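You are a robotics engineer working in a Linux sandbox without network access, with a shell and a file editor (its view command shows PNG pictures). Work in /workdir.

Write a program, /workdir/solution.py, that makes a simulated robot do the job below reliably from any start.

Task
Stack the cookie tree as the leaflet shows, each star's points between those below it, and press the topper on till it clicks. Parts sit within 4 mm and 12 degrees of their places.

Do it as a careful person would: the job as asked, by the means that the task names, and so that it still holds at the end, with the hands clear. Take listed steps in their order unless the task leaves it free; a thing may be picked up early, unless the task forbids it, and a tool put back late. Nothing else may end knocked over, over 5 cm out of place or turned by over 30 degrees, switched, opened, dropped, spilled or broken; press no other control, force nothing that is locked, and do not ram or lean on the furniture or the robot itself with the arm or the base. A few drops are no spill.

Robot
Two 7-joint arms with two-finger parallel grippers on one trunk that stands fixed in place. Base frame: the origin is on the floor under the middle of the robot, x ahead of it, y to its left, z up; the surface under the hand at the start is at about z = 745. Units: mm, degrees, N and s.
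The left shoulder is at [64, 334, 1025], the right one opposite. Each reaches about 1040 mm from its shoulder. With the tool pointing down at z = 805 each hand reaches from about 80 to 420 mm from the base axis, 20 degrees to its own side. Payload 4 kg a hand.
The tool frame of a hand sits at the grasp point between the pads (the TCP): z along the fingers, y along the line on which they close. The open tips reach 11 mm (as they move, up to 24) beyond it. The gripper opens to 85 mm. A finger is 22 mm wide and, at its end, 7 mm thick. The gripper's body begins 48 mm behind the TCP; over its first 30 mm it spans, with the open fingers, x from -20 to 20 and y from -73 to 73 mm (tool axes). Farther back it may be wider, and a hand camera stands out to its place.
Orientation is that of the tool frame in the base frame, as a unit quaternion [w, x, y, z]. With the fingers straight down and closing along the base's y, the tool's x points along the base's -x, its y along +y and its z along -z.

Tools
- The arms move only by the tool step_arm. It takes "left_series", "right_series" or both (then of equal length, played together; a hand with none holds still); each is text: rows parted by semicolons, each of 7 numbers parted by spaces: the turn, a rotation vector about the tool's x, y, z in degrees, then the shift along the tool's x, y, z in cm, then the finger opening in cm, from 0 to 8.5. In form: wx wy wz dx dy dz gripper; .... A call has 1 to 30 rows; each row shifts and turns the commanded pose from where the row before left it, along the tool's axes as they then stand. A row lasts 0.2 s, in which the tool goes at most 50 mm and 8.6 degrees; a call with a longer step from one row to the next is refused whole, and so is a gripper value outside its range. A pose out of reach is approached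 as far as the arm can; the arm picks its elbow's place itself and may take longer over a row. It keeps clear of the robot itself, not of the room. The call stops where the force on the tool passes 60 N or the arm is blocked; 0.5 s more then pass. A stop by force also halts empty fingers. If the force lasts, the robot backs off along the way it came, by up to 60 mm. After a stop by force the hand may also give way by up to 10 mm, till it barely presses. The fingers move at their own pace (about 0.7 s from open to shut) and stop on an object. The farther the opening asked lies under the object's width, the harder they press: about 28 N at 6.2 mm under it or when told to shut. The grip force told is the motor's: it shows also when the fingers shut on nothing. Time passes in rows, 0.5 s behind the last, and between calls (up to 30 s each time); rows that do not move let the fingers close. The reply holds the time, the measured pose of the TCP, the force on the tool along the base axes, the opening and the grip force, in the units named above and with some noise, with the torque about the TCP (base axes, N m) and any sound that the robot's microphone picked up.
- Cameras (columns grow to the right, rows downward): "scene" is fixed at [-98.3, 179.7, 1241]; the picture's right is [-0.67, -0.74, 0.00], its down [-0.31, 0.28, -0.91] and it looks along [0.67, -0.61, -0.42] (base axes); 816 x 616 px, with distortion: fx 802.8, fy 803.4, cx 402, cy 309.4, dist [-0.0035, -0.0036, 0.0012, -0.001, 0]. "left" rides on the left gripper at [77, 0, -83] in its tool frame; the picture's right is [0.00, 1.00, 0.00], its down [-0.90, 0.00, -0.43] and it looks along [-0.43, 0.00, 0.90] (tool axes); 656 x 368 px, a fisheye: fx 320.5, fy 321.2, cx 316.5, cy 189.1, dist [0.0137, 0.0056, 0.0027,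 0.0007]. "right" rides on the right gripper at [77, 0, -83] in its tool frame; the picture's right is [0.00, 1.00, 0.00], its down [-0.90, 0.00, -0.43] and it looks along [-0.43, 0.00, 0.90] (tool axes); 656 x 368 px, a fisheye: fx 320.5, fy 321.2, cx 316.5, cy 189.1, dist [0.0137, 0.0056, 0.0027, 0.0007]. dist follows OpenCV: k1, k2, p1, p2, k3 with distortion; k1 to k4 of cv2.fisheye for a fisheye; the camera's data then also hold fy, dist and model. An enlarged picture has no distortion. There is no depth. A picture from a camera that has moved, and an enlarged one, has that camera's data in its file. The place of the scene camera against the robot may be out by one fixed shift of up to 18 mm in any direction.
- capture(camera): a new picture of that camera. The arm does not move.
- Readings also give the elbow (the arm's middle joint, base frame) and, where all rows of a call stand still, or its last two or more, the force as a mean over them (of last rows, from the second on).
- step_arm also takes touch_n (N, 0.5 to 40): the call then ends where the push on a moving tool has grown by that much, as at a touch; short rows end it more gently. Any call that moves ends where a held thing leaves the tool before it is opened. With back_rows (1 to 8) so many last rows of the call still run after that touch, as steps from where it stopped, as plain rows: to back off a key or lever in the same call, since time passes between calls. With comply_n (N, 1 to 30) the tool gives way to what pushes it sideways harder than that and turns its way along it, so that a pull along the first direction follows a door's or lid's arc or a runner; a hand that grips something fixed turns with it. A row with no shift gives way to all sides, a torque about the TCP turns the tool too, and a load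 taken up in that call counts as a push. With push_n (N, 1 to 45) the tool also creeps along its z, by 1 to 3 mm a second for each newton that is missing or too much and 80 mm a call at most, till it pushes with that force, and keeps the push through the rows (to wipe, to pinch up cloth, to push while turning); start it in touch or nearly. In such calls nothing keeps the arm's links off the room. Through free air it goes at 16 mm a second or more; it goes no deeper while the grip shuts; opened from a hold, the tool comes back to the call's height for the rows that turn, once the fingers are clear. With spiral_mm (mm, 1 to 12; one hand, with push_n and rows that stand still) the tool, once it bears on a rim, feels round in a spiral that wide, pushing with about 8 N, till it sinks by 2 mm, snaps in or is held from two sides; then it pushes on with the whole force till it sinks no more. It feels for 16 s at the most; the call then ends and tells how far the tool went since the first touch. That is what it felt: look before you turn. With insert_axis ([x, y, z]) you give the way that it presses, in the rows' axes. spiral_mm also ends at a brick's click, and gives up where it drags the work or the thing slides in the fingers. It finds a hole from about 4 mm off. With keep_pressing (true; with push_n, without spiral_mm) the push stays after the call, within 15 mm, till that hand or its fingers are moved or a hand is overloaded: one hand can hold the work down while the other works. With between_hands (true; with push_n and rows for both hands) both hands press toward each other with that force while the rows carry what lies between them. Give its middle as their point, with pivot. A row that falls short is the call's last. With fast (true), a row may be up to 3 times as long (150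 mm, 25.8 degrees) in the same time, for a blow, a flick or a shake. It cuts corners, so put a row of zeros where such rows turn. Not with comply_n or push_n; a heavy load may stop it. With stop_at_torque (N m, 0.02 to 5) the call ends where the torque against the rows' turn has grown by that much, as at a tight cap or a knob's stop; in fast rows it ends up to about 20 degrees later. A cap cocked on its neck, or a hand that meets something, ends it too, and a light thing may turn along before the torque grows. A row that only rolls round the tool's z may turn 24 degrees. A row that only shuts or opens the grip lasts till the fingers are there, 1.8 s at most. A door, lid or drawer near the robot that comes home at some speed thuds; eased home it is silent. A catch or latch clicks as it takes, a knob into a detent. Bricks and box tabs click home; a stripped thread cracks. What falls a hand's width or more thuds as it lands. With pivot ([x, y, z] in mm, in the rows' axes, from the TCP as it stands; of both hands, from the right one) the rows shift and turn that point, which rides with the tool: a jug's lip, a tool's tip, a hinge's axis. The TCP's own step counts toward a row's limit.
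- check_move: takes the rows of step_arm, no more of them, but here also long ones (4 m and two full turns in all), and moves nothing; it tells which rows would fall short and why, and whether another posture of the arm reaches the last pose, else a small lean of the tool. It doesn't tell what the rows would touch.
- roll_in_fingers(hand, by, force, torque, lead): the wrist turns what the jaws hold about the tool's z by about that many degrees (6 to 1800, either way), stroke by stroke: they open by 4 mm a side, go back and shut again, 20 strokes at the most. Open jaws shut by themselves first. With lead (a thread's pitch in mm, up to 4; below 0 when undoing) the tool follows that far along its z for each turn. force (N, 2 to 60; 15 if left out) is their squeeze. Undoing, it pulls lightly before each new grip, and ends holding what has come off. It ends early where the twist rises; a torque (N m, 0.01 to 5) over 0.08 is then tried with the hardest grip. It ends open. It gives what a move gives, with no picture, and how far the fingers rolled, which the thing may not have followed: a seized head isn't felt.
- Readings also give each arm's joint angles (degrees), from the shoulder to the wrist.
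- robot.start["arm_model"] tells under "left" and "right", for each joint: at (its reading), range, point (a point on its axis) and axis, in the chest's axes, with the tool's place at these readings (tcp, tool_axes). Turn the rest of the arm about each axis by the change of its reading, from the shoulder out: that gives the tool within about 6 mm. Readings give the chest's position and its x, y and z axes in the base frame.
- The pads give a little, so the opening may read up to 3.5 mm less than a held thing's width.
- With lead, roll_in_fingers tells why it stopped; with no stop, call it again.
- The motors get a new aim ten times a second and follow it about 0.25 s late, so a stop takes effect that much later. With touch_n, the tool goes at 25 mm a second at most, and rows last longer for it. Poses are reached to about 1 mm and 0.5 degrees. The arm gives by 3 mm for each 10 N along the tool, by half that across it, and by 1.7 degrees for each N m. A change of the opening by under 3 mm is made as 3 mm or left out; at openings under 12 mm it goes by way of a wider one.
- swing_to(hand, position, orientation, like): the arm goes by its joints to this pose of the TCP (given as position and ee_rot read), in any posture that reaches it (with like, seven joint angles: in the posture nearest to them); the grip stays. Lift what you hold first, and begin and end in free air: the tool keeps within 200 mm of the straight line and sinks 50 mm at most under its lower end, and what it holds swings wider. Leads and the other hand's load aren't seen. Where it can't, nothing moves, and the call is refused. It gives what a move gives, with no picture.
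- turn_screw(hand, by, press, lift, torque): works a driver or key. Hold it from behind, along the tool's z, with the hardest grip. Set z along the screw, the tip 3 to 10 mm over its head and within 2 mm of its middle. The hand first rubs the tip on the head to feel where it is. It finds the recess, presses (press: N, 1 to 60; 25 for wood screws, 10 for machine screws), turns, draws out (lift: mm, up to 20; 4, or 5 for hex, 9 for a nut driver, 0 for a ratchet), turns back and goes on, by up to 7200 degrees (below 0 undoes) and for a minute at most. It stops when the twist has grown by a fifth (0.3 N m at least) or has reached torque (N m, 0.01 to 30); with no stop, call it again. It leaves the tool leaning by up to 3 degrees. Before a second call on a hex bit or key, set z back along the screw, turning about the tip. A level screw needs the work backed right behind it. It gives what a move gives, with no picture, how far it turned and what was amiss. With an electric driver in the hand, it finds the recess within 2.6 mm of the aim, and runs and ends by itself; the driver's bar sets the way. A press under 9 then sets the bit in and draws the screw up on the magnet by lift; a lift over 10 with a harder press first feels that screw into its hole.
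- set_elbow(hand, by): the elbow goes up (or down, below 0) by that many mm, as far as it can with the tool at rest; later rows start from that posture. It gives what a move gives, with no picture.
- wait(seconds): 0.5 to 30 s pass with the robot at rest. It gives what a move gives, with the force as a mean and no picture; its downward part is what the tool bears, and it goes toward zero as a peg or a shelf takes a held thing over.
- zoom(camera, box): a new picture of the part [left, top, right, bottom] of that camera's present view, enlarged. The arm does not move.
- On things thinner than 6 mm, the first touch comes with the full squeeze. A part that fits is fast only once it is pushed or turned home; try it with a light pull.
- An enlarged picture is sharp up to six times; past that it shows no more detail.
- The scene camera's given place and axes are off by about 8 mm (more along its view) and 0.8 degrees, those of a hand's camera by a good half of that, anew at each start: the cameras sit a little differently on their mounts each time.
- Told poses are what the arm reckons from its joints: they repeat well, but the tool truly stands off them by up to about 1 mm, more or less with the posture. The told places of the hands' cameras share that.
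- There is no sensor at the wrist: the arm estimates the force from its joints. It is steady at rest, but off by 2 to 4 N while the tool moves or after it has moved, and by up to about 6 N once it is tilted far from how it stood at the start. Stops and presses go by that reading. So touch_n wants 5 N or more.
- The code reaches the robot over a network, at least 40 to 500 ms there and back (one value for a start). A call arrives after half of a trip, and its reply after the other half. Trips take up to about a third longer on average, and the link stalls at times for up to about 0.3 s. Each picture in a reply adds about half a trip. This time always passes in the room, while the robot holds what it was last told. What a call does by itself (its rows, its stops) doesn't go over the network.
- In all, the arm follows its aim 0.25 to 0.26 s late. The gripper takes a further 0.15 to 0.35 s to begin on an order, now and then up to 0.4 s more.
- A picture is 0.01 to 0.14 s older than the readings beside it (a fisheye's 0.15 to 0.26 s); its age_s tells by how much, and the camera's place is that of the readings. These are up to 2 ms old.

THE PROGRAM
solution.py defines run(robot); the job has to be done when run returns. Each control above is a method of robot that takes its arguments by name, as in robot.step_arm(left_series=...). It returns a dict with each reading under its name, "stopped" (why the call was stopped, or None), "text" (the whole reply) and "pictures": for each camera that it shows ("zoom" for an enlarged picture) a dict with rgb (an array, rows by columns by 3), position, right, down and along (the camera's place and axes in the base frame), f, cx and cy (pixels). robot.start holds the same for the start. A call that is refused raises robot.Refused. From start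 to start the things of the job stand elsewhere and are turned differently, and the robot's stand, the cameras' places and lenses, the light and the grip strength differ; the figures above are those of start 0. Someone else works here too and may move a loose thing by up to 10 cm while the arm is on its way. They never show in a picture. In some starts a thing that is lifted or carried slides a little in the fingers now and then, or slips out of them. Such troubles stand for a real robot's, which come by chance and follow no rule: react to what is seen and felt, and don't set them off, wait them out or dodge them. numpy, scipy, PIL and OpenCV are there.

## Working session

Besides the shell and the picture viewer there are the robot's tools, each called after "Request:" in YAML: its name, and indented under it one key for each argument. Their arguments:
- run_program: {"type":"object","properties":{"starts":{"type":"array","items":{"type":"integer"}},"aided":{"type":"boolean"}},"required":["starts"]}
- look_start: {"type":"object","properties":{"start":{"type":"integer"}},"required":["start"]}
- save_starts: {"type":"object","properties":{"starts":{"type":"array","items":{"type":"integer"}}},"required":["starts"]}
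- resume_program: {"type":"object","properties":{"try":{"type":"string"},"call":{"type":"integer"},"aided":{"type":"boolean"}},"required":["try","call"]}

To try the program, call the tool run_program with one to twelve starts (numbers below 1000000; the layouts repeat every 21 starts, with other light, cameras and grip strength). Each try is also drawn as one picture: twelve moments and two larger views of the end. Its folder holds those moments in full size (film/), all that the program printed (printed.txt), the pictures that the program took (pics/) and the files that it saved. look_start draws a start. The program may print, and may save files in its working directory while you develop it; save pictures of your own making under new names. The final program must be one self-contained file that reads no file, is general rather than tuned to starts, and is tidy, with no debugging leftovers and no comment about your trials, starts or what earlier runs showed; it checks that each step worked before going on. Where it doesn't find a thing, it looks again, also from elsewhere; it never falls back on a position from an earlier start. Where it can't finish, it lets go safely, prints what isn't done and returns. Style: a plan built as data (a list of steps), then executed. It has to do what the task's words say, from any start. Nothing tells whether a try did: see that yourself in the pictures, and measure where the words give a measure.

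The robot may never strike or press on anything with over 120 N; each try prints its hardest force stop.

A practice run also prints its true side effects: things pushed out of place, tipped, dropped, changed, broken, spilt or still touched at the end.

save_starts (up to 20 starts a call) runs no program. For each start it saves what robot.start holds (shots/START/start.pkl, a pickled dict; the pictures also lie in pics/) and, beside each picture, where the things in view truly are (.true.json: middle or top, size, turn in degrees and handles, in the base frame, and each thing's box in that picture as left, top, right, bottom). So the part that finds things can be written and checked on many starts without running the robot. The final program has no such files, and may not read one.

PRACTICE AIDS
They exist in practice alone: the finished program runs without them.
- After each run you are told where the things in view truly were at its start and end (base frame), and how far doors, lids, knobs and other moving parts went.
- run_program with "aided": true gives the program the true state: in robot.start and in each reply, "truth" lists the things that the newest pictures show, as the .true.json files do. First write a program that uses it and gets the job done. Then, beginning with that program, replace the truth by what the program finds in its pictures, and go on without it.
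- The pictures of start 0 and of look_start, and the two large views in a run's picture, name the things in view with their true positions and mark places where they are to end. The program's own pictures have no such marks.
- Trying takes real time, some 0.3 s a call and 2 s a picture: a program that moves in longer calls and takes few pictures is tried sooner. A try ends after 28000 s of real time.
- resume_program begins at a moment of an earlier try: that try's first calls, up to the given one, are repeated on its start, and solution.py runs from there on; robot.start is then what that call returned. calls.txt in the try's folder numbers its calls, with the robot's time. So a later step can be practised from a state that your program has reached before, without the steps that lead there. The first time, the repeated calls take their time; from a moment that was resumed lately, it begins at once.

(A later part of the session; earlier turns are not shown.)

```bash
cd /workdir && cat src/f_scene.py
```

```text
# ---------------------------------------------------------------- what stands where, and room for the hand

SAFE_HEIGHT, HOVER = TIP_HEIGHT + 20, 80
MARGINS = {12: 0, 7: 1, 4: 2.5, 2: 5}
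SHUT = Grip(None, 0, 0, 0)


class Relief:
    """The height of what stands on each square mm of the table, everything widened by a margin."""
    CORNER, SIZE = np.array([0, -1400]), np.array([1200, 1900])

    def __init__(self, solids, margin):
        self.heights = np.full(self.SIZE[::-1], TABLE, np.float32)
        for solid in sorted(solids, key=lambda solid: solid[:, 2].max()):
            hull, top = cv2.convexHull(self.cells(solid)), float(solid[:, 2].max())
            cv2.fillConvexPoly(self.heights, hull, top)
            cv2.polylines(self.heights, [hull], True, top, 2 * margin)

    def cells(self, points):
        return (points[:, :2] - self.CORNER).round().clip(0, self.SIZE - 1).astype(np.int32)

    def under(self, points):
        columns, rows = self.cells(points).T
        return self.heights[rows, columns]

    def room(self, points):
        """How far the points could sink before one of them touches something."""
        return (points[:, 2] - self.under(points)).min()

    def hides(self, point, eye):
        return self.room(point + unit(eye - point) * np.arange(0, length(eye - point), 2)[:, None]) < 0


class Scene:
    """The fixtures, the parts stacked so far and the loose parts, as they were last seen."""

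    def __init__(self):
        self.tip = self.leaflet = None
        self.boards, self.risers, self.loose, self.tree = [], [], [], []

    @property
    def stacked_height(self):
        return sum(part.kind.height for part in self.tree)

    def seat(self, kind, yaw):
        """Where a part of this kind comes to lie as the next one on the dowel."""
        return upright(self.tip + UP * (self.stacked_height + kind.foot - DOWEL_LENGTH), yaw)

    def seat_yaws(self, kind):
        """Stars go between the points below. For the others this puts the fingers where there is room."""
        stars = [yaw_of(part.frame) for part in self.tree if part.kind.radius > MINT.radius]
        if not stars:
            first = yaw_of(self.leaflet) + 90
        elif kind is TOPPER:
            first = stars[0]
        else:
            first = stars[-1] + (0 if kind is MINT else 30)
        return first + np.arange(0, 360, 60)

    def missing(self, kinds):
        """Those of the kinds of which a part is neither on the tree nor known to lie about."""
        known = [part.kind for part in self.tree + self.loose]
        return [kind for kind in kinds if known.count(kind) < STACK.count(kind)]

    def add(self, part):
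        """Notes a loose part, and the riser that it must lie on if it is a star clear of its board."""
        if all(apart(part.frame, other.frame) > 11 for other in self.loose + self.tree):
            gap = part.bottom - self.relief(1).under(part.middle[None])[0]
            if part.kind in STARS and lean(part.frame) < 1 and abs(gap - RISER_HEIGHT) < 3:
                self.risers.append(RISER + np.append(part.frame[:2, 3], TABLE + 2 * BOARD_HALF[2]))
            sunk = -gap if gap > -3 or gap > -7 and lean(part.frame) < 4 else TABLE - part.bottom
            part.frame = shifted(part.frame, UP * max(sunk, 0))
            self.loose.append(part)

    def move_tree(self, tip):
        for part in self.tree:
            part.frame = shifted(part.frame, tip - self.tip)
        self.tip = tip

    def solids(self, without=None):
        """All that is known to be on the table, but for the boards and risers."""
        solids = [solid for part in self.tree + self.loose if part is not without for solid in part.solids]
        if self.tip is not None:
            solids += [solid + self.tip for solid in STAND_SOLIDS] + [placed(self.leaflet, strip) for strip in LEAFLET_STRIPS]
        return solids

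    def relief(self, margin, without=None):
        return Relief([placed(board, BOARD.solids[0]) for board in self.boards] + self.risers + self.solids(without), margin)

    def free_spots(self, radius):
        """Points of the table and the boards with level ground and nothing standing on it within the radius."""
        bare, wide = self.relief(1), self.relief(int(radius) + 20)
        spots = grid(range(380, 700, 30), range(-880, -100, 30), [0])
        spots[:, 2] = [bare.under(spot + circle(.6 * radius + 8, 0, 12)).min() for spot in spots]
        return spots[wide.under(spots) < np.minimum(spots[:, 2] + 1, TABLE + 12)]


def awkwardness(spots):
    """The cost of a spot's being nearer or farther than suits the arm best."""
    return abs(length(spots - SHOULDER, axis=-1) - 550) / 30


def ranked(options):
    """Those of the options (cost, ...) that are possible, the cheapest first."""
    return sorted((option for option in options if option[0] < np.inf), key=lambda option: option[0])


class Planner:
    """Rates poses of the hand by the room around it and by the strain on the arm."""

    def __init__(self, scene, without=None):
        self.scene, self.reliefs = scene, {margin: scene.relief(margin, without) for margin in MARGINS}

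    def cost(self, hand, grip):
        """Infinite unless the hand can come down to this pose from above and work its fingers there."""
        if hand[2, 2] > -.3:
            return np.inf
        top = lifted(shifted(hand, UP * HOVER), SAFE_HEIGHT + 50)
        effort, roll = max(strain(hand), strain(top)), posture(hand).roll
        if effort > MOST_STRAIN or abs(posture(top).roll - roll) > 75:
            return np.inf
        points = placed(hand, hand_points(grip.width, grip.width + FINGER_GAP))
        crowding = next((cost for margin, cost in MARGINS.items() if self.reliefs[margin].room(points) > .7), np.inf)
        return crowding + 3 * effort + 20 * (effort > 1) + abs(wrap(roll + 120)) / 100

    def placings(self, kind, grip, held):
        """The ways (cost, seat) to put the part, held so, on the tree."""
        seats = [self.scene.seat(kind, yaw) for yaw in self.scene.seat_yaws(kind) if grip.stacks]
        return ranked((self.cost(seat @ inverse(held), grip), seat) for seat in seats)


def laying(hold):
    """The poses of the hand that lay the held part on the origin, the right way up.

    Where the wrist cannot tilt that far, the part is stood on its edge and laid over, swivelling in the fingers.
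    """
    axis = hold.frame[:3, 2]
    levels = wrap(np.degrees(np.arctan2(-axis[0], -axis[2])) + np.array([0, 180 * (hold.kind is MINT)]))
    tilt, level = min(zip(levels.clip(-70, 40), levels), key=lambda pair: abs(pair[0] - pair[1]))
    hand, width = pose(axes=pointing(0, tilt)), hold.grip.width
    points, lowest = placed(hand, hold.points), placed(hand, hand_points(width, width + FINGER_GAP))[:, 2].min()
    edge, pads = points[points[:, 2].argmin()], placed(hand, UP * (finger_reach(width) - 4))
    foot = edge + turn(Y * (tilt - level)) @ (points.mean(0) - edge)
    foot[2] = min(edge[2] + .5, lowest - 1)
    first, *arc = [shifted(hand, turn(Y * angle) @ (pads - edge) + edge - pads - foot) for angle in np.linspace(0, tilt - level, 15)]
    return [first] + [step for step in arc if step[2, 3] + lowest > 3]


def grasps(scene, kind, eye, tried):
    """The ways (cost, part, its frame as the grip needs it, grip) to take a part of this kind.

    The camera, at `eye` on the hand, should see the part, and the hand should not come as it did in `tried`.
    """
    planner, options = Planner(scene), []
    costs = [min([cost for cost, _ in planner.placings(kind, grip, inverse(grip.hand))], default=50)
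             for grip in kind.grips]
    for part in [part for part in scene.loose if part.kind is kind]:
        planner, itself = Planner(scene, without=part), Relief(part.solids, 1)
        sights = part.middle + circle(kind.radius / 2, 5, 4)
        for frame in [part.frame @ symmetry for symmetry in kind.turns]:
            for grip, placing in zip(kind.grips, costs):
                hand = frame @ grip.hand
                cost = planner.cost(hand, grip)
                if cost < np.inf and itself.room(placed(hand, hand_points(grip.width + FINGER_GAP))) > 0:
                    hidden = sum(planner.reliefs[2].hides(point, placed(hand, eye)) for point in sights)
                    again = sum(apart(hand, old) < 25 and abs(swing_between(old, hand)) < 45 for old in tried)
                    options.append((cost + grip.cost + placing + 3 * hidden + 20 * again, part, frame, grip))
    return ranked(options)


def shoves(scene, part):
    """The ways (cost, pose of the shut hand beside the part, shift) to push it toward open ground."""
    before, after, ground = Planner(scene), Planner(scene, without=part), scene.relief(0, without=part)
    spots, options = scene.free_spots(part.kind.radius), []
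    for angle, lift in grid(range(0, 360, 30), (2.5, 7.5, 12.5)):
        ahead, upper = heading(angle), part.points[part.points[:, 2] > part.bottom + lift + 4]
        rooms = [ground.room(part.points + ahead * travel) for travel in range(0, 51, 10)]
        if not len(upper) or min(rooms) < min(rooms[0], 0) - 1.5:
            continue
        middle = (upper.min(0) + upper.max(0)) / 2
        behind = np.append((middle - ahead * (((middle - upper) @ ahead).max() + 20))[:2], part.bottom + lift)
        rest = (length((spots - part.middle - ahead * 45)[:, :2], axis=1) / 5 + 2 * awkwardness(spots)).min(initial=500)
        for azimuth, tilt in grid(angle + np.array([-120, -90, -60, 60, 90, 120]), (0, 20, 40, 55)):
            hand = upright(behind, azimuth) @ pinch(UP * 11 * np.sin(np.radians(tilt)), tilt, 0, (11, 0))
            cost = before.cost(hand, SHUT)
            if cost < np.inf:
                cost += sum(after.cost(shifted(hand, ahead * travel), SHUT) for travel in (20, 40, 60)) / 3
                options.append((cost + rest + lift / 5, hand, ahead * 60))
    return ranked(options)
```

```bash
cd /workdir && cat src/g_job.py
```

```text
# ---------------------------------------------------------------- the job

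PARKED = pose((350, 330, 1100), pointing(0, 0))
SURVEY = [pose(position, pointing(azimuth, tilt)) for position, azimuth, tilt in (
    ((370, -450, 1020), 5, 0), ((370, -790, 1020), 0, 0), ((580, -760, 1040), 0, 18),
    ((610, -450, 1040), 10, 15), ((590, -110, 1040), 35, 15), ((380, -120, 1020), 50, 0))]
CALIBRATION = [(40, (0, 0, 130)), (40, (10, 55, 70)), (40, (10, -55, 70)), (40, (50, 0, 70)),
               (130, (20, 0, 80)), (220, (20, 0, 80))]
SEARCHES = [(STARS, green_spots), ([TOPPER], gold_spots), *[([kind], odd_spots) for kind in (MINT, *STARS)]]


class Job:
    def __init__(self, robot):
        self.left, self.arm = Arm(robot, 'left'), Arm(robot, 'right')
        self.camera, self.scene = Camera(self.arm), Scene()
        self.hold = self.overview = None
        self.surveys, self.tried, self.blanks, self.clicked = 0, [], {}, False

    # ---- getting about

    def body(self):
        """Points of the hand and of what it holds, in the tool frame."""
        return np.vstack([hand_points(self.arm.grip), *(self.hold.solids if self.hold else [])])

    def route(self, goal):
        """The ways up, across and down to the goal; with a detour if the wrist needs one.

        The way across leads above the dowel. Far out it is only as high as the arm gets, or as the things below need.
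        """
        start, relief, body = self.arm.aim, self.scene.relief(15), self.body()
        near = apart(start, goal) < 130 and abs(swing_between(start, goal)) < 15
        stride, twist = (25, 6) if self.hold else (40, 8)
        for knots in ([start, goal], [start, eased(start), eased(goal), goal]):
            steps = through([lifted(knot, TABLE if near else SAFE_HEIGHT + 20) for knot in knots], stride, twist)
            floors = maximum_filter1d([step[2, 3] - relief.room(placed(step, body)) + 10 for step in steps], 3)
            droop = max(step[2, 3] - placed(step, body)[:, 2].min() for step in steps)
            height = max(floors.max(), droop + (TABLE if near else SAFE_HEIGHT))
            steps = [raised(lifted(step, height), floor) for step, floor in zip(steps, floors)]
            if near or max(map(strain, steps)) <= max(1, strain(steps[0]), strain(steps[-1])):
                break
        across = [step for leg in zip(steps, steps[1:]) for step in way(*leg, stride=1.2 * stride, twist=twist + .5)]
        return way(start, steps[0], stride=stride), across, way(steps[-1], goal, stride=20)

    def travel(self, goal):
        up, across, down = self.route(goal)
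        self.arm.move(*up, up[-1], *across)
        if apart(across[-1], goal) > .5:
            self.arm.move(*down, touch_n=8)

    def can_reach(self, goal):
        return self.arm.reaches([step for leg in self.route(goal) for step in leg])

    def rise(self):
        lowest = placed(self.arm.aim, self.body())[:, 2].min()
        self.arm.follow(way(self.arm.aim, shifted(self.arm.aim, UP * max(0, SAFE_HEIGHT + 20 - lowest)), stride=12))

    def park_left_arm(self):
        above = raised(self.left.aim, 1060)
        self.left.move(*way(self.left.aim, above), *way(above, PARKED))

    # ---- finding the things

    def survey(self):
        """Wide pictures of the whole table, each time from slightly other places; they show the fixtures."""
        offset = heading(130 * self.surveys) * min(self.surveys, 1) * 25
        self.surveys += 1
        views = []
        for hand in SURVEY:
            self.travel(shifted(hand, offset))
            views.append(self.camera.capture())
        self.find_fixtures(views)
        return views

    def find_fixtures(self, views):
        scene = self.scene
        stand, leaflet = find_stand(views, scene.tip if scene.tree else None), find_leaflet(views)
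        if scene.tip is None and min(stand.support, leaflet.support) < .25:
            raise Trouble('the stand or the leaflet was not found')
        if leaflet.support >= .25:
            scene.leaflet = leaflet.frame
        if stand.support >= .25 and not (scene.tree and apart(stand.frame, pose(scene.tip)) < 12):
            scene.move_tree(stand.frame[:3, 3])
        scene.boards = [board.frame for board in find_boards(views) if board.support > .25]

    def calibrate_camera(self):
        """Looks at the giant star from six sides to learn how the camera sits on the hand.

        That takes the star to lie on its riser. If it does not, the dowel's height shows by how much.
        """
        views, giant = self.survey(), STARS[0]
        spots = green_spots(views, self.scene.solids(), giant.radius)
        if not spots:
            raise Trouble('no star was found')
        middle, close_ups = spots[0] - UP * 11, []
        self.scene.loose = [Part(giant, pose(middle))]
        for azimuth, offset in CALIBRATION:
            azimuth += bearing(middle - SHOULDER)
            hand = pose(placed(upright(middle + UP * 5, azimuth), offset), pointing(azimuth, 0))
            self.travel(shifted(hand, UP * max(0, 15 - self.scene.relief(30).room(placed(hand, self.body())))))
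            close_ups.append(self.camera.zoom(middle + circle(giant.radius, 11, 12), 18))
        self.scene.loose = []
        rough = locate(giant.shape, [shifted(rest, middle) for rest in giant.rests], close_ups[:1], 25).frame
        correction = calibrate(giant.shape, upright([*rough[:2, 3], middle[2]], yaw_of(rough)), close_ups)
        if correction is None:
            raise Trouble('the pictures of the giant star do not agree')
        self.correct_camera(correction, views)
        error = self.sight_dowel(self.vantage(self.scene.tip))[0][2] - TIP_HEIGHT
        if abs(error) > 2.5:
            self.correct_camera(shifted(correction, self.camera.told_mount[2, :3] * error), views)

    def correct_camera(self, correction, views):
        self.camera.correction, self.overview = correction, views
        for view in views:
            view.camera = view.told @ correction
        self.find_fixtures(views)

    def vantage(self, point):
        """A pose of the hand above everything that shows the point well; after each survey another one."""
        relief, body, options = self.scene.relief(45), self.body(), []
        for azimuth, tilt in grid(range(20, 350, 25), (0, 15, 30)):
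            hand = self.camera.facing(point, pointing(azimuth + bearing(point - SHOULDER), tilt), 100)
            sight = placed(hand, self.camera.eye) - point
            hand = shifted(hand, sight * max(.9, (SAFE_HEIGHT + 1 - placed(hand, body)[:, 2].min()) / sight[2]))
            eye = placed(hand, self.camera.eye)
            effort = max(strain(shifted(hand, hand[:3, 1] * side)) for side in (-35, 35))
            if effort < 1 and relief.room(placed(hand, body)) > 15:
                hidden = relief.hides(point + unit(eye - point) * 70, eye)
                novelty = np.cos(np.radians(azimuth - 110 * self.surveys)) * (self.surveys > 1)
                options.append((effort + tilt / 18 + abs(swing_between(self.arm.aim, hand)) / 150 + 5 * hidden - novelty, hand))
        return min(options, key=lambda option: option[0], default=(0, None))[1]

    def pair_of_views(self, hand, points, margin):
        """Enlarged pictures of the points from both sides of this pose of the hand."""
        if hand is None:
            raise Trouble('the camera cannot get there')
        views = []
        for place in sorted((shifted(hand, hand[:3, 1] * side) for side in (-35, 35)), key=lambda place: apart(place, self.arm.aim)):
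            self.travel(place)
            views.append(self.camera.zoom(points, margin))
        return views

    def inspect(self, ground, kinds):
        """Looks closely at a spot, and gives the part that lies on it if it is of one of the kinds."""
        size = max(kind.radius for kind in kinds)
        hand = self.vantage(ground + UP * size / 2)
        if hand is None:
            return None
        return identify(kinds, ground, self.pair_of_views(hand, ground + lathed((size, 0), (size / 2, 1.6 * size)), 22))

    def map_table(self):
        """Finds all loose parts. Those that still show where they were need no second look."""
        scene, views = self.scene, self.overview or self.survey()
        known, scene.loose, self.overview = scene.loose, [], None
        for kinds, spots_in in SEARCHES:
            if not scene.missing(kinds):
                continue
            masks = scene.solids() + (scene.risers if spots_in is odd_spots else [])
            spots, misses_left = spots_in(views, masks, max(kind.radius for kind in kinds))[:15], 4
            blanks = self.blanks.setdefault((spots_in, kinds[0]), [])
            for part in known:
                if part.kind in scene.missing(kinds) and any(length((part.middle - spot)[:2]) < 14 for spot in spots):
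                    scene.add(part)
            for spot in sorted(spots, key=lambda spot: sum(length(spot - blank) < 20 for blank in blanks) // 2):
                taken = any(length((part.middle - spot)[:2]) < part.kind.radius + 5 for part in scene.loose)
                if scene.missing(kinds) and misses_left and not taken:
                    part = self.inspect(np.append(spot[:2], scene.relief(1).under(spot[None])), scene.missing(kinds))
                    if part:
                        scene.add(part)
                    else:
                        misses_left -= 1
                        blanks.append(spot)

    def find_parts(self):
        for _ in range(2):
            if self.scene.missing(STACK):
                self.map_table()

    def find_again(self, level):
        """Looks for the part of this level on the dowel, where it may have slid down, and then on the table."""
        scene, kind = self.scene, STACK[level]
        seat = scene.seat(kind, 0)
        part = self.inspect(seat[:3, 3] - UP * kind.foot, [kind]) if scene.missing([kind]) else None
        if part is None or apart(part.frame, seat) > 5 or lean(part.frame) > 8:
            self.map_table()
        elif kind is MINT or self.clicked or kind in STARS and abs(wrap(yaw_of(part.frame) - scene.seat_yaws(kind)[0], 60)) < 5:
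            scene.tree.append(Part(kind, scene.seat(kind, yaw_of(part.frame))))
        else:
            scene.loose.append(part)

    def look_at(self, kind, frame, margin):
        return self.camera.zoom(Part(kind, frame).points, margin)

    def follow_up(self, kind, frame, views, reach):
        """The pose of a part that the newest of the views must show near `frame`."""
        shape = kind.seen_as(frame, *[view.eye for view in views])
        fit = refine(shape, slide(shape, frame, views[-1], reach).frame, views, [2, 2, 1.5, 2, 2, 4], reaches=FAR)
        if fit.support < (CLEAR_SIGHT if shape is kind.shape else FAIR_SIGHT):
            raise Trouble(f'the {kind.name} is not where it was')
        return settled(shape, fit, views).frame

    def sight_dowel(self, hand):
        """The dowel's tip as seen from beside this pose of the hand, and the line of sight to it."""
        tip, shown = self.scene.tip, min(40, DOWEL_LENGTH - self.scene.stacked_height - 4)
        views = self.pair_of_views(hand, tip - np.outer([0, shown], UP), 16)
        guesses = [pose(tip + offset) for offset in sorted(grid(*[range(-16, 17, 4)] * 2, [0]), key=length)]
        fit = locate(Dowel(shown), guesses, views, 3, tilt=0)
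        if fit.support < CLEAR_SIGHT:
            raise Trouble('the dowel is not where it was')
        return fit.frame[:3, 3], fit.frame[:3, 3] - (views[0].eye + views[1].eye) / 2

    def find_dowel(self, hand):
        tip, sight = self.sight_dowel(hand)
        if abs(tip[2] - TIP_HEIGHT) > 4:
            raise Trouble('the tip of the dowel was not found')
        self.scene.move_tree(tip + sight / sight[2] * (TIP_HEIGHT - tip[2]) / 2)

    # ---- taking a part

    def choose_grasp(self, kind):
        for _, part, frame, grip in grasps(self.scene, kind, self.camera.eye, self.tried)[:12]:
            self.tried.append(frame @ grip.hand)
            if self.can_reach(frame @ grip.hand):
                return part, frame, grip
        if any(self.push_clear(part) for part in self.scene.loose if part.kind is kind):
            raise Trouble(f'the {kind.name} had to be pushed into the open')
        raise Trouble(f'no {kind.name} was found that the hand can take')

    def push_clear(self, part):
        """Pushes the part toward open ground with the shut fingers, and tells whether there was a way to."""
        for _, hand, shift in shoves(self.scene, part)[:12]:
            if self.can_reach(hand):
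                self.arm.grip = 0
                self.travel(hand)
                self.scene.loose.remove(part)
                self.arm.feel(shifted(hand, shift), force=6, stride=5)
                return True
        return False

    def pick(self, kind):
        part, frame, grip = self.choose_grasp(kind)
        self.arm.grip = grip.width + FINGER_GAP
        hand, relief = frame @ grip.hand, self.scene.relief(15)
        self.scene.loose.remove(part)
        self.travel(max((shifted(hand, UP * HOVER + hand[:3, 1] * side) for side in (-30, 30, 0)),
                        key=lambda place: min(relief.room(placed(place, self.body())), 20) - strain(place) + apart(place, hand)))
        views = [self.look_at(kind, frame, 14)]
        frame = self.follow_up(kind, frame, views, 10)
        self.arm.glide(shifted(frame @ grip.hand, UP * HOVER))
        if self.arm.feel(shifted(frame @ grip.hand, UP * 6), force=6):
            raise Trouble(f'the hand met something on its way to the {kind.name}')
        views.append(self.look_at(kind, frame, 8))
        frame = self.follow_up(kind, frame, views, 4)
        self.arm.feel(frame @ grip.hand, force=6, stride=3)
        self.arm.set_grip(grip.width - grip.squeeze)
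        self.hold = Hold(kind, inverse(self.arm.hand) @ frame, grip)
        self.gauge(frame)
        self.arm.glide(shifted(self.arm.aim, UP * 20), stride=7)
        self.check_hold()
        self.tried = []

    def gauge(self, frame):
        """Learns how the grip deforms the part, while it still lies where it was measured."""
        hold, view = self.hold, self.look_at(self.hold.kind, frame, 8)
        spread = [.3, 1, .3, .5, .5, 2] if lean(frame) < 1 else [.7, 1, .7, 3, 3, 3]
        fit = refine(hold.kind.seen_as(frame, view.eye), frame, [view], spread, view.hand[:3, :3], (3, *FAR), give=(3, 3, 4))
        if fit.support > FAIR_SIGHT:
            hold.frame, hold.stretch = inverse(view.hand) @ fit.frame, fit.stretch

    def lost_hold(self):
        return abs(self.arm.opening - self.hold.grip.width) > 4.5

    def check_hold(self):
        """Measures how the part sits in the fingers now, and gives its pose."""
        hold, kind = self.hold, self.hold.kind
        if self.lost_hold():
            raise Trouble(f'the {kind.name} is not in the fingers')
        view = self.look_at(kind, self.arm.hand @ hold.frame, 12)
        expected = view.hand @ hold.frame

        def fitted(guess, spread, reaches):
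            shape = kind.seen_as(guess, view.eye)
            return refine(shape, guess, [view], spread, view.hand[:3, :3], reaches, hold.stretch, (0, 0, 0))

        fit = fitted(expected, [1, 1, 1, 1, 1.5, 1], NEAR)
        if fit.support < .68:
            pads = view.hand @ pose(UP * (finger_reach(hold.grip.width) - 8))
            pivoted = [pads @ pose(axes=turn(Y * angle)) @ inverse(pads) @ expected for angle in range(-50, 51, 5)]
            slid = [slide(kind.seen_as(guess, view.eye), guess, view, 10, level=False) for guess in pivoted]
            other = best(fitted(guess.frame, [3, 2, 3, 2, 6, 2], FAR) for guess in sorted(slid, key=lambda fit: fit.support)[-5:])
            fit = other if other.support > fit.support + .15 else fit
        if fit.support < FAIR_SIGHT:
            raise Trouble(f'the {kind.name} has moved too far in the fingers')
        if apart(fit.frame, expected) > 1.2 or lean(inverse(expected) @ fit.frame) > 2:
            hold.frame = inverse(view.hand) @ fit.frame
        return view.hand @ hold.frame

    # ---- putting it on the tree

    def over(self, seat, height):
        """The hand's pose that holds the part in line with its seat, its underside so high above the tip."""
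        position = self.scene.tip + UP * (height + self.hold.kind.foot)
        return pose(position, seat[:3, :3]) @ inverse(self.hold.frame)

    def lookout(self, seat):
        """The pose over the seat from which the dowel is measured."""
        low = self.over(seat, 20)
        return lifted(low, low[2, 3] + 40)

    def height_of(self, frame):
        return frame[2, 3] - self.hold.kind.foot - self.scene.tip[2]

    def put_on_dowel(self, lower):
        """Lines the part up over the dowel and has it lowered, afresh if it shifts or catches. Gives its seat."""
        hold = self.hold
        for _ in range(4):
            placings = Planner(self.scene).placings(hold.kind, hold.grip, hold.frame)
            seat = next((seat for _, seat in placings if self.can_reach(self.lookout(seat))), None)
            if seat is None or hold.kind.seen_as(hold.frame, self.camera.eye) is not hold.kind.shape:
                raise Trouble(f'the {hold.kind.name} cannot go on the dowel as it is held')
            self.find_dowel(self.lookout(seat))
            if self.line_up(seat) and lower(seat):
                return seat
            self.rise()
            self.check_hold()
        raise Trouble(f'the {hold.kind.name} does not go down the dowel')

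    def line_up(self, seat):
        """Brings the part to just above the tip, and tells whether there is still room for the hand below."""
        self.check_hold()
        self.arm.glide(self.over(seat, 18))
        self.arm.home_in(self.over(seat, 10))
        self.check_hold()
        self.arm.home_in(self.over(seat, 3))
        return Planner(self.scene).cost(seat @ inverse(self.hold.frame), self.hold.grip) < np.inf

    def thread(self, seat):
        """Lowers the part down the dowel in stages, and tells whether it got to its seat."""
        bottom = self.scene.stacked_height + .5 - DOWEL_LENGTH
        for height in [*np.linspace(-13, bottom, int((-13 - bottom) / 60) + 2), bottom]:
            self.arm.feel(self.over(seat, height), force=6, stride=4)
            now = self.check_hold()
            if self.height_of(now) < bottom + 2 and lean(now) < 8:
                return True
            if self.height_of(now) > -10 or lean(now) > 6:
                return False
        return False

    def press_home(self, seat):
        """Presses the topper on, and tells whether it clicked or, failing that, withstands a light pull."""
        self.arm.sounds = ''
        self.arm.feel(self.over(seat, -16), force=6, stride=2)
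        now = self.check_hold()
        if self.height_of(now) > -9 or lean(now) > 6:
            return False
        for force in (24, 32):
            if not self.clicked:
                self.arm.press(force)
                self.clicked = 'snap' in self.arm.sounds or 'click' in self.arm.sounds
        self.clicked = self.clicked or self.arm.feel(shifted(self.arm.aim, UP * 5), force=5, stride=1)
        return self.clicked

    def release(self):
        self.arm.set_grip(max(self.hold.grip.width, self.arm.opening) + FINGER_GAP)
        self.hold = None
        self.arm.glide(shifted(self.arm.aim, UP * 12 - self.arm.aim[:3, 2] * 25), stride=10)

    def confirm_seated(self, kind, yaw):
        seat = self.scene.seat(kind, yaw)
        view = self.look_at(kind, seat, 10)
        fit = refine(kind.shape, slide(kind.shape, seat, view, 3).frame, [view], [1, 1, 1, 1, 1, 5])
        askew = kind in STARS and abs(wrap(yaw_of(fit.frame) - yaw)) > 5
        if fit.support < FAIR_SIGHT or apart(fit.frame, seat) > 4 or lean(fit.frame) > 6 or askew:
            raise Trouble(f'the {kind.name} is not on its seat')
        self.scene.tree.append(Part(kind, self.scene.seat(kind, yaw_of(fit.frame))))

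    def stack(self, level):
        kind = STACK[level]
        if len(self.scene.tree) == level:
            self.pick(kind)
            seat = self.put_on_dowel(self.press_home if kind is TOPPER else self.thread)
            self.release()
            self.confirm_seated(kind, yaw_of(seat))

    # ---- after trouble

    def set_down(self):
        """Lays what the hand holds on a free and level patch."""
        hold, scene, options = self.hold, self.scene, []
        planner, path = Planner(scene), laying(hold)
        for spot in scene.free_spots(hold.kind.radius):
            for azimuth in range(0, 360, 30):
                hands = [upright(spot, azimuth) @ step for step in path]
                cost = planner.cost(hands[0], hold.grip) + planner.cost(hands[-1], hold.grip)
                options.append((cost + awkwardness(spot), hands))
        hands = next((hands for _, hands in ranked(options)[:12] if self.can_reach(hands[0])), None)
        if hands is None:
            raise Trouble(f'there is no room to lay the {hold.kind.name} down')
        self.travel(shifted(hands[0], UP * 30))
        self.arm.feel(hands[0], force=6, stride=4)
        self.arm.follow([shifted(self.arm.aim, (hand - hands[0])[:3, 3]) for hand in hands], touch_n=12)
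        self.release()

    def free_hand(self):
        """Brings the hand, empty and open, above everything."""
        if self.hold and (self.clicked or self.lost_hold()):
            self.release()
        self.rise()
        if self.hold:
            self.set_down()
            self.rise()
        self.arm.set_grip(WIDE_OPEN)

    def clear_hands(self):
        self.free_hand()
        self.travel(SURVEY[0])


# ---------------------------------------------------------------- the plan

Step = namedtuple('Step', 'what action arguments before_retry', defaults=[(), None])

PLAN = [
    Step('park the left arm', Job.park_left_arm),
    Step('calibrate the camera', Job.calibrate_camera),
    Step('find the parts', Job.find_parts),
    *[Step(f'put on part {level + 1}, the {kind.name}', Job.stack, (level,), Job.find_again) for level, kind in enumerate(STACK)],
    Step('clear the hands', Job.clear_hands),
]
TRIES = 8


def carry_out(job, step, troubles):
    for attempt in range(TRIES):
        try:
            if attempt:
                job.free_hand()
                if step.before_retry:
                    step.before_retry(job, *step.arguments)
            step.action(job, *step.arguments)
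            return True
        except troubles as trouble:
            print(f'{step.what}: {trouble}')
    return False


def run(robot):
    job, troubles = Job(robot), (Trouble, robot.Refused)
    for number, step in enumerate(PLAN):
        if not carry_out(job, step, troubles):
            carry_out(job, PLAN[-1], troubles)
            print('Not done:', '; '.join(step.what for step in PLAN[number:-1]))
            return
    print('The cookie tree is done.')
```

```bash
cd /workdir && tail -c 200 src/f_scene.py | od -c | tail -4; for f in src/*.py; do echo $f; tail -c 3 $f | od -c | head -1; done; sed -i 's/^TRIES = 8/TRIES = 10/' src/g_job.py; echo "dict(id=2, modes=['topper','topper','job','topper','topper','job','topper','topper'], star=.7, mint=.2, limit=3300)" > STRESS; ./build.sh; cp -r src src_v20; free -m; nproc
```

```text
0000240   e   a   d       *       6   0   )   )  \n                   r
0000260   e   t   u   r   n       r   a   n   k   e   d   (   o   p   t
0000300   i   o   n   s   )  \n  \n  \n
0000310
src/a_geometry.py
0000000  \n  \n  \n
src/b_shapes.py
0000000  \n  \n  \n
src/c_vision.py
0000000  \n  \n  \n
src/d_detect.py
0000000  \n  \n  \n
src/e_arm.py
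0000000  \n  \n  \n
src/f_scene.py
0000000  \n  \n  \n
src/g_job.py
0000000   '   )  \n
1830 solution.py
               total        used        free      shared  buff/cache   available
Mem:            3984         380        3273          13         583        3604
Swap:              0           0           0
2
```

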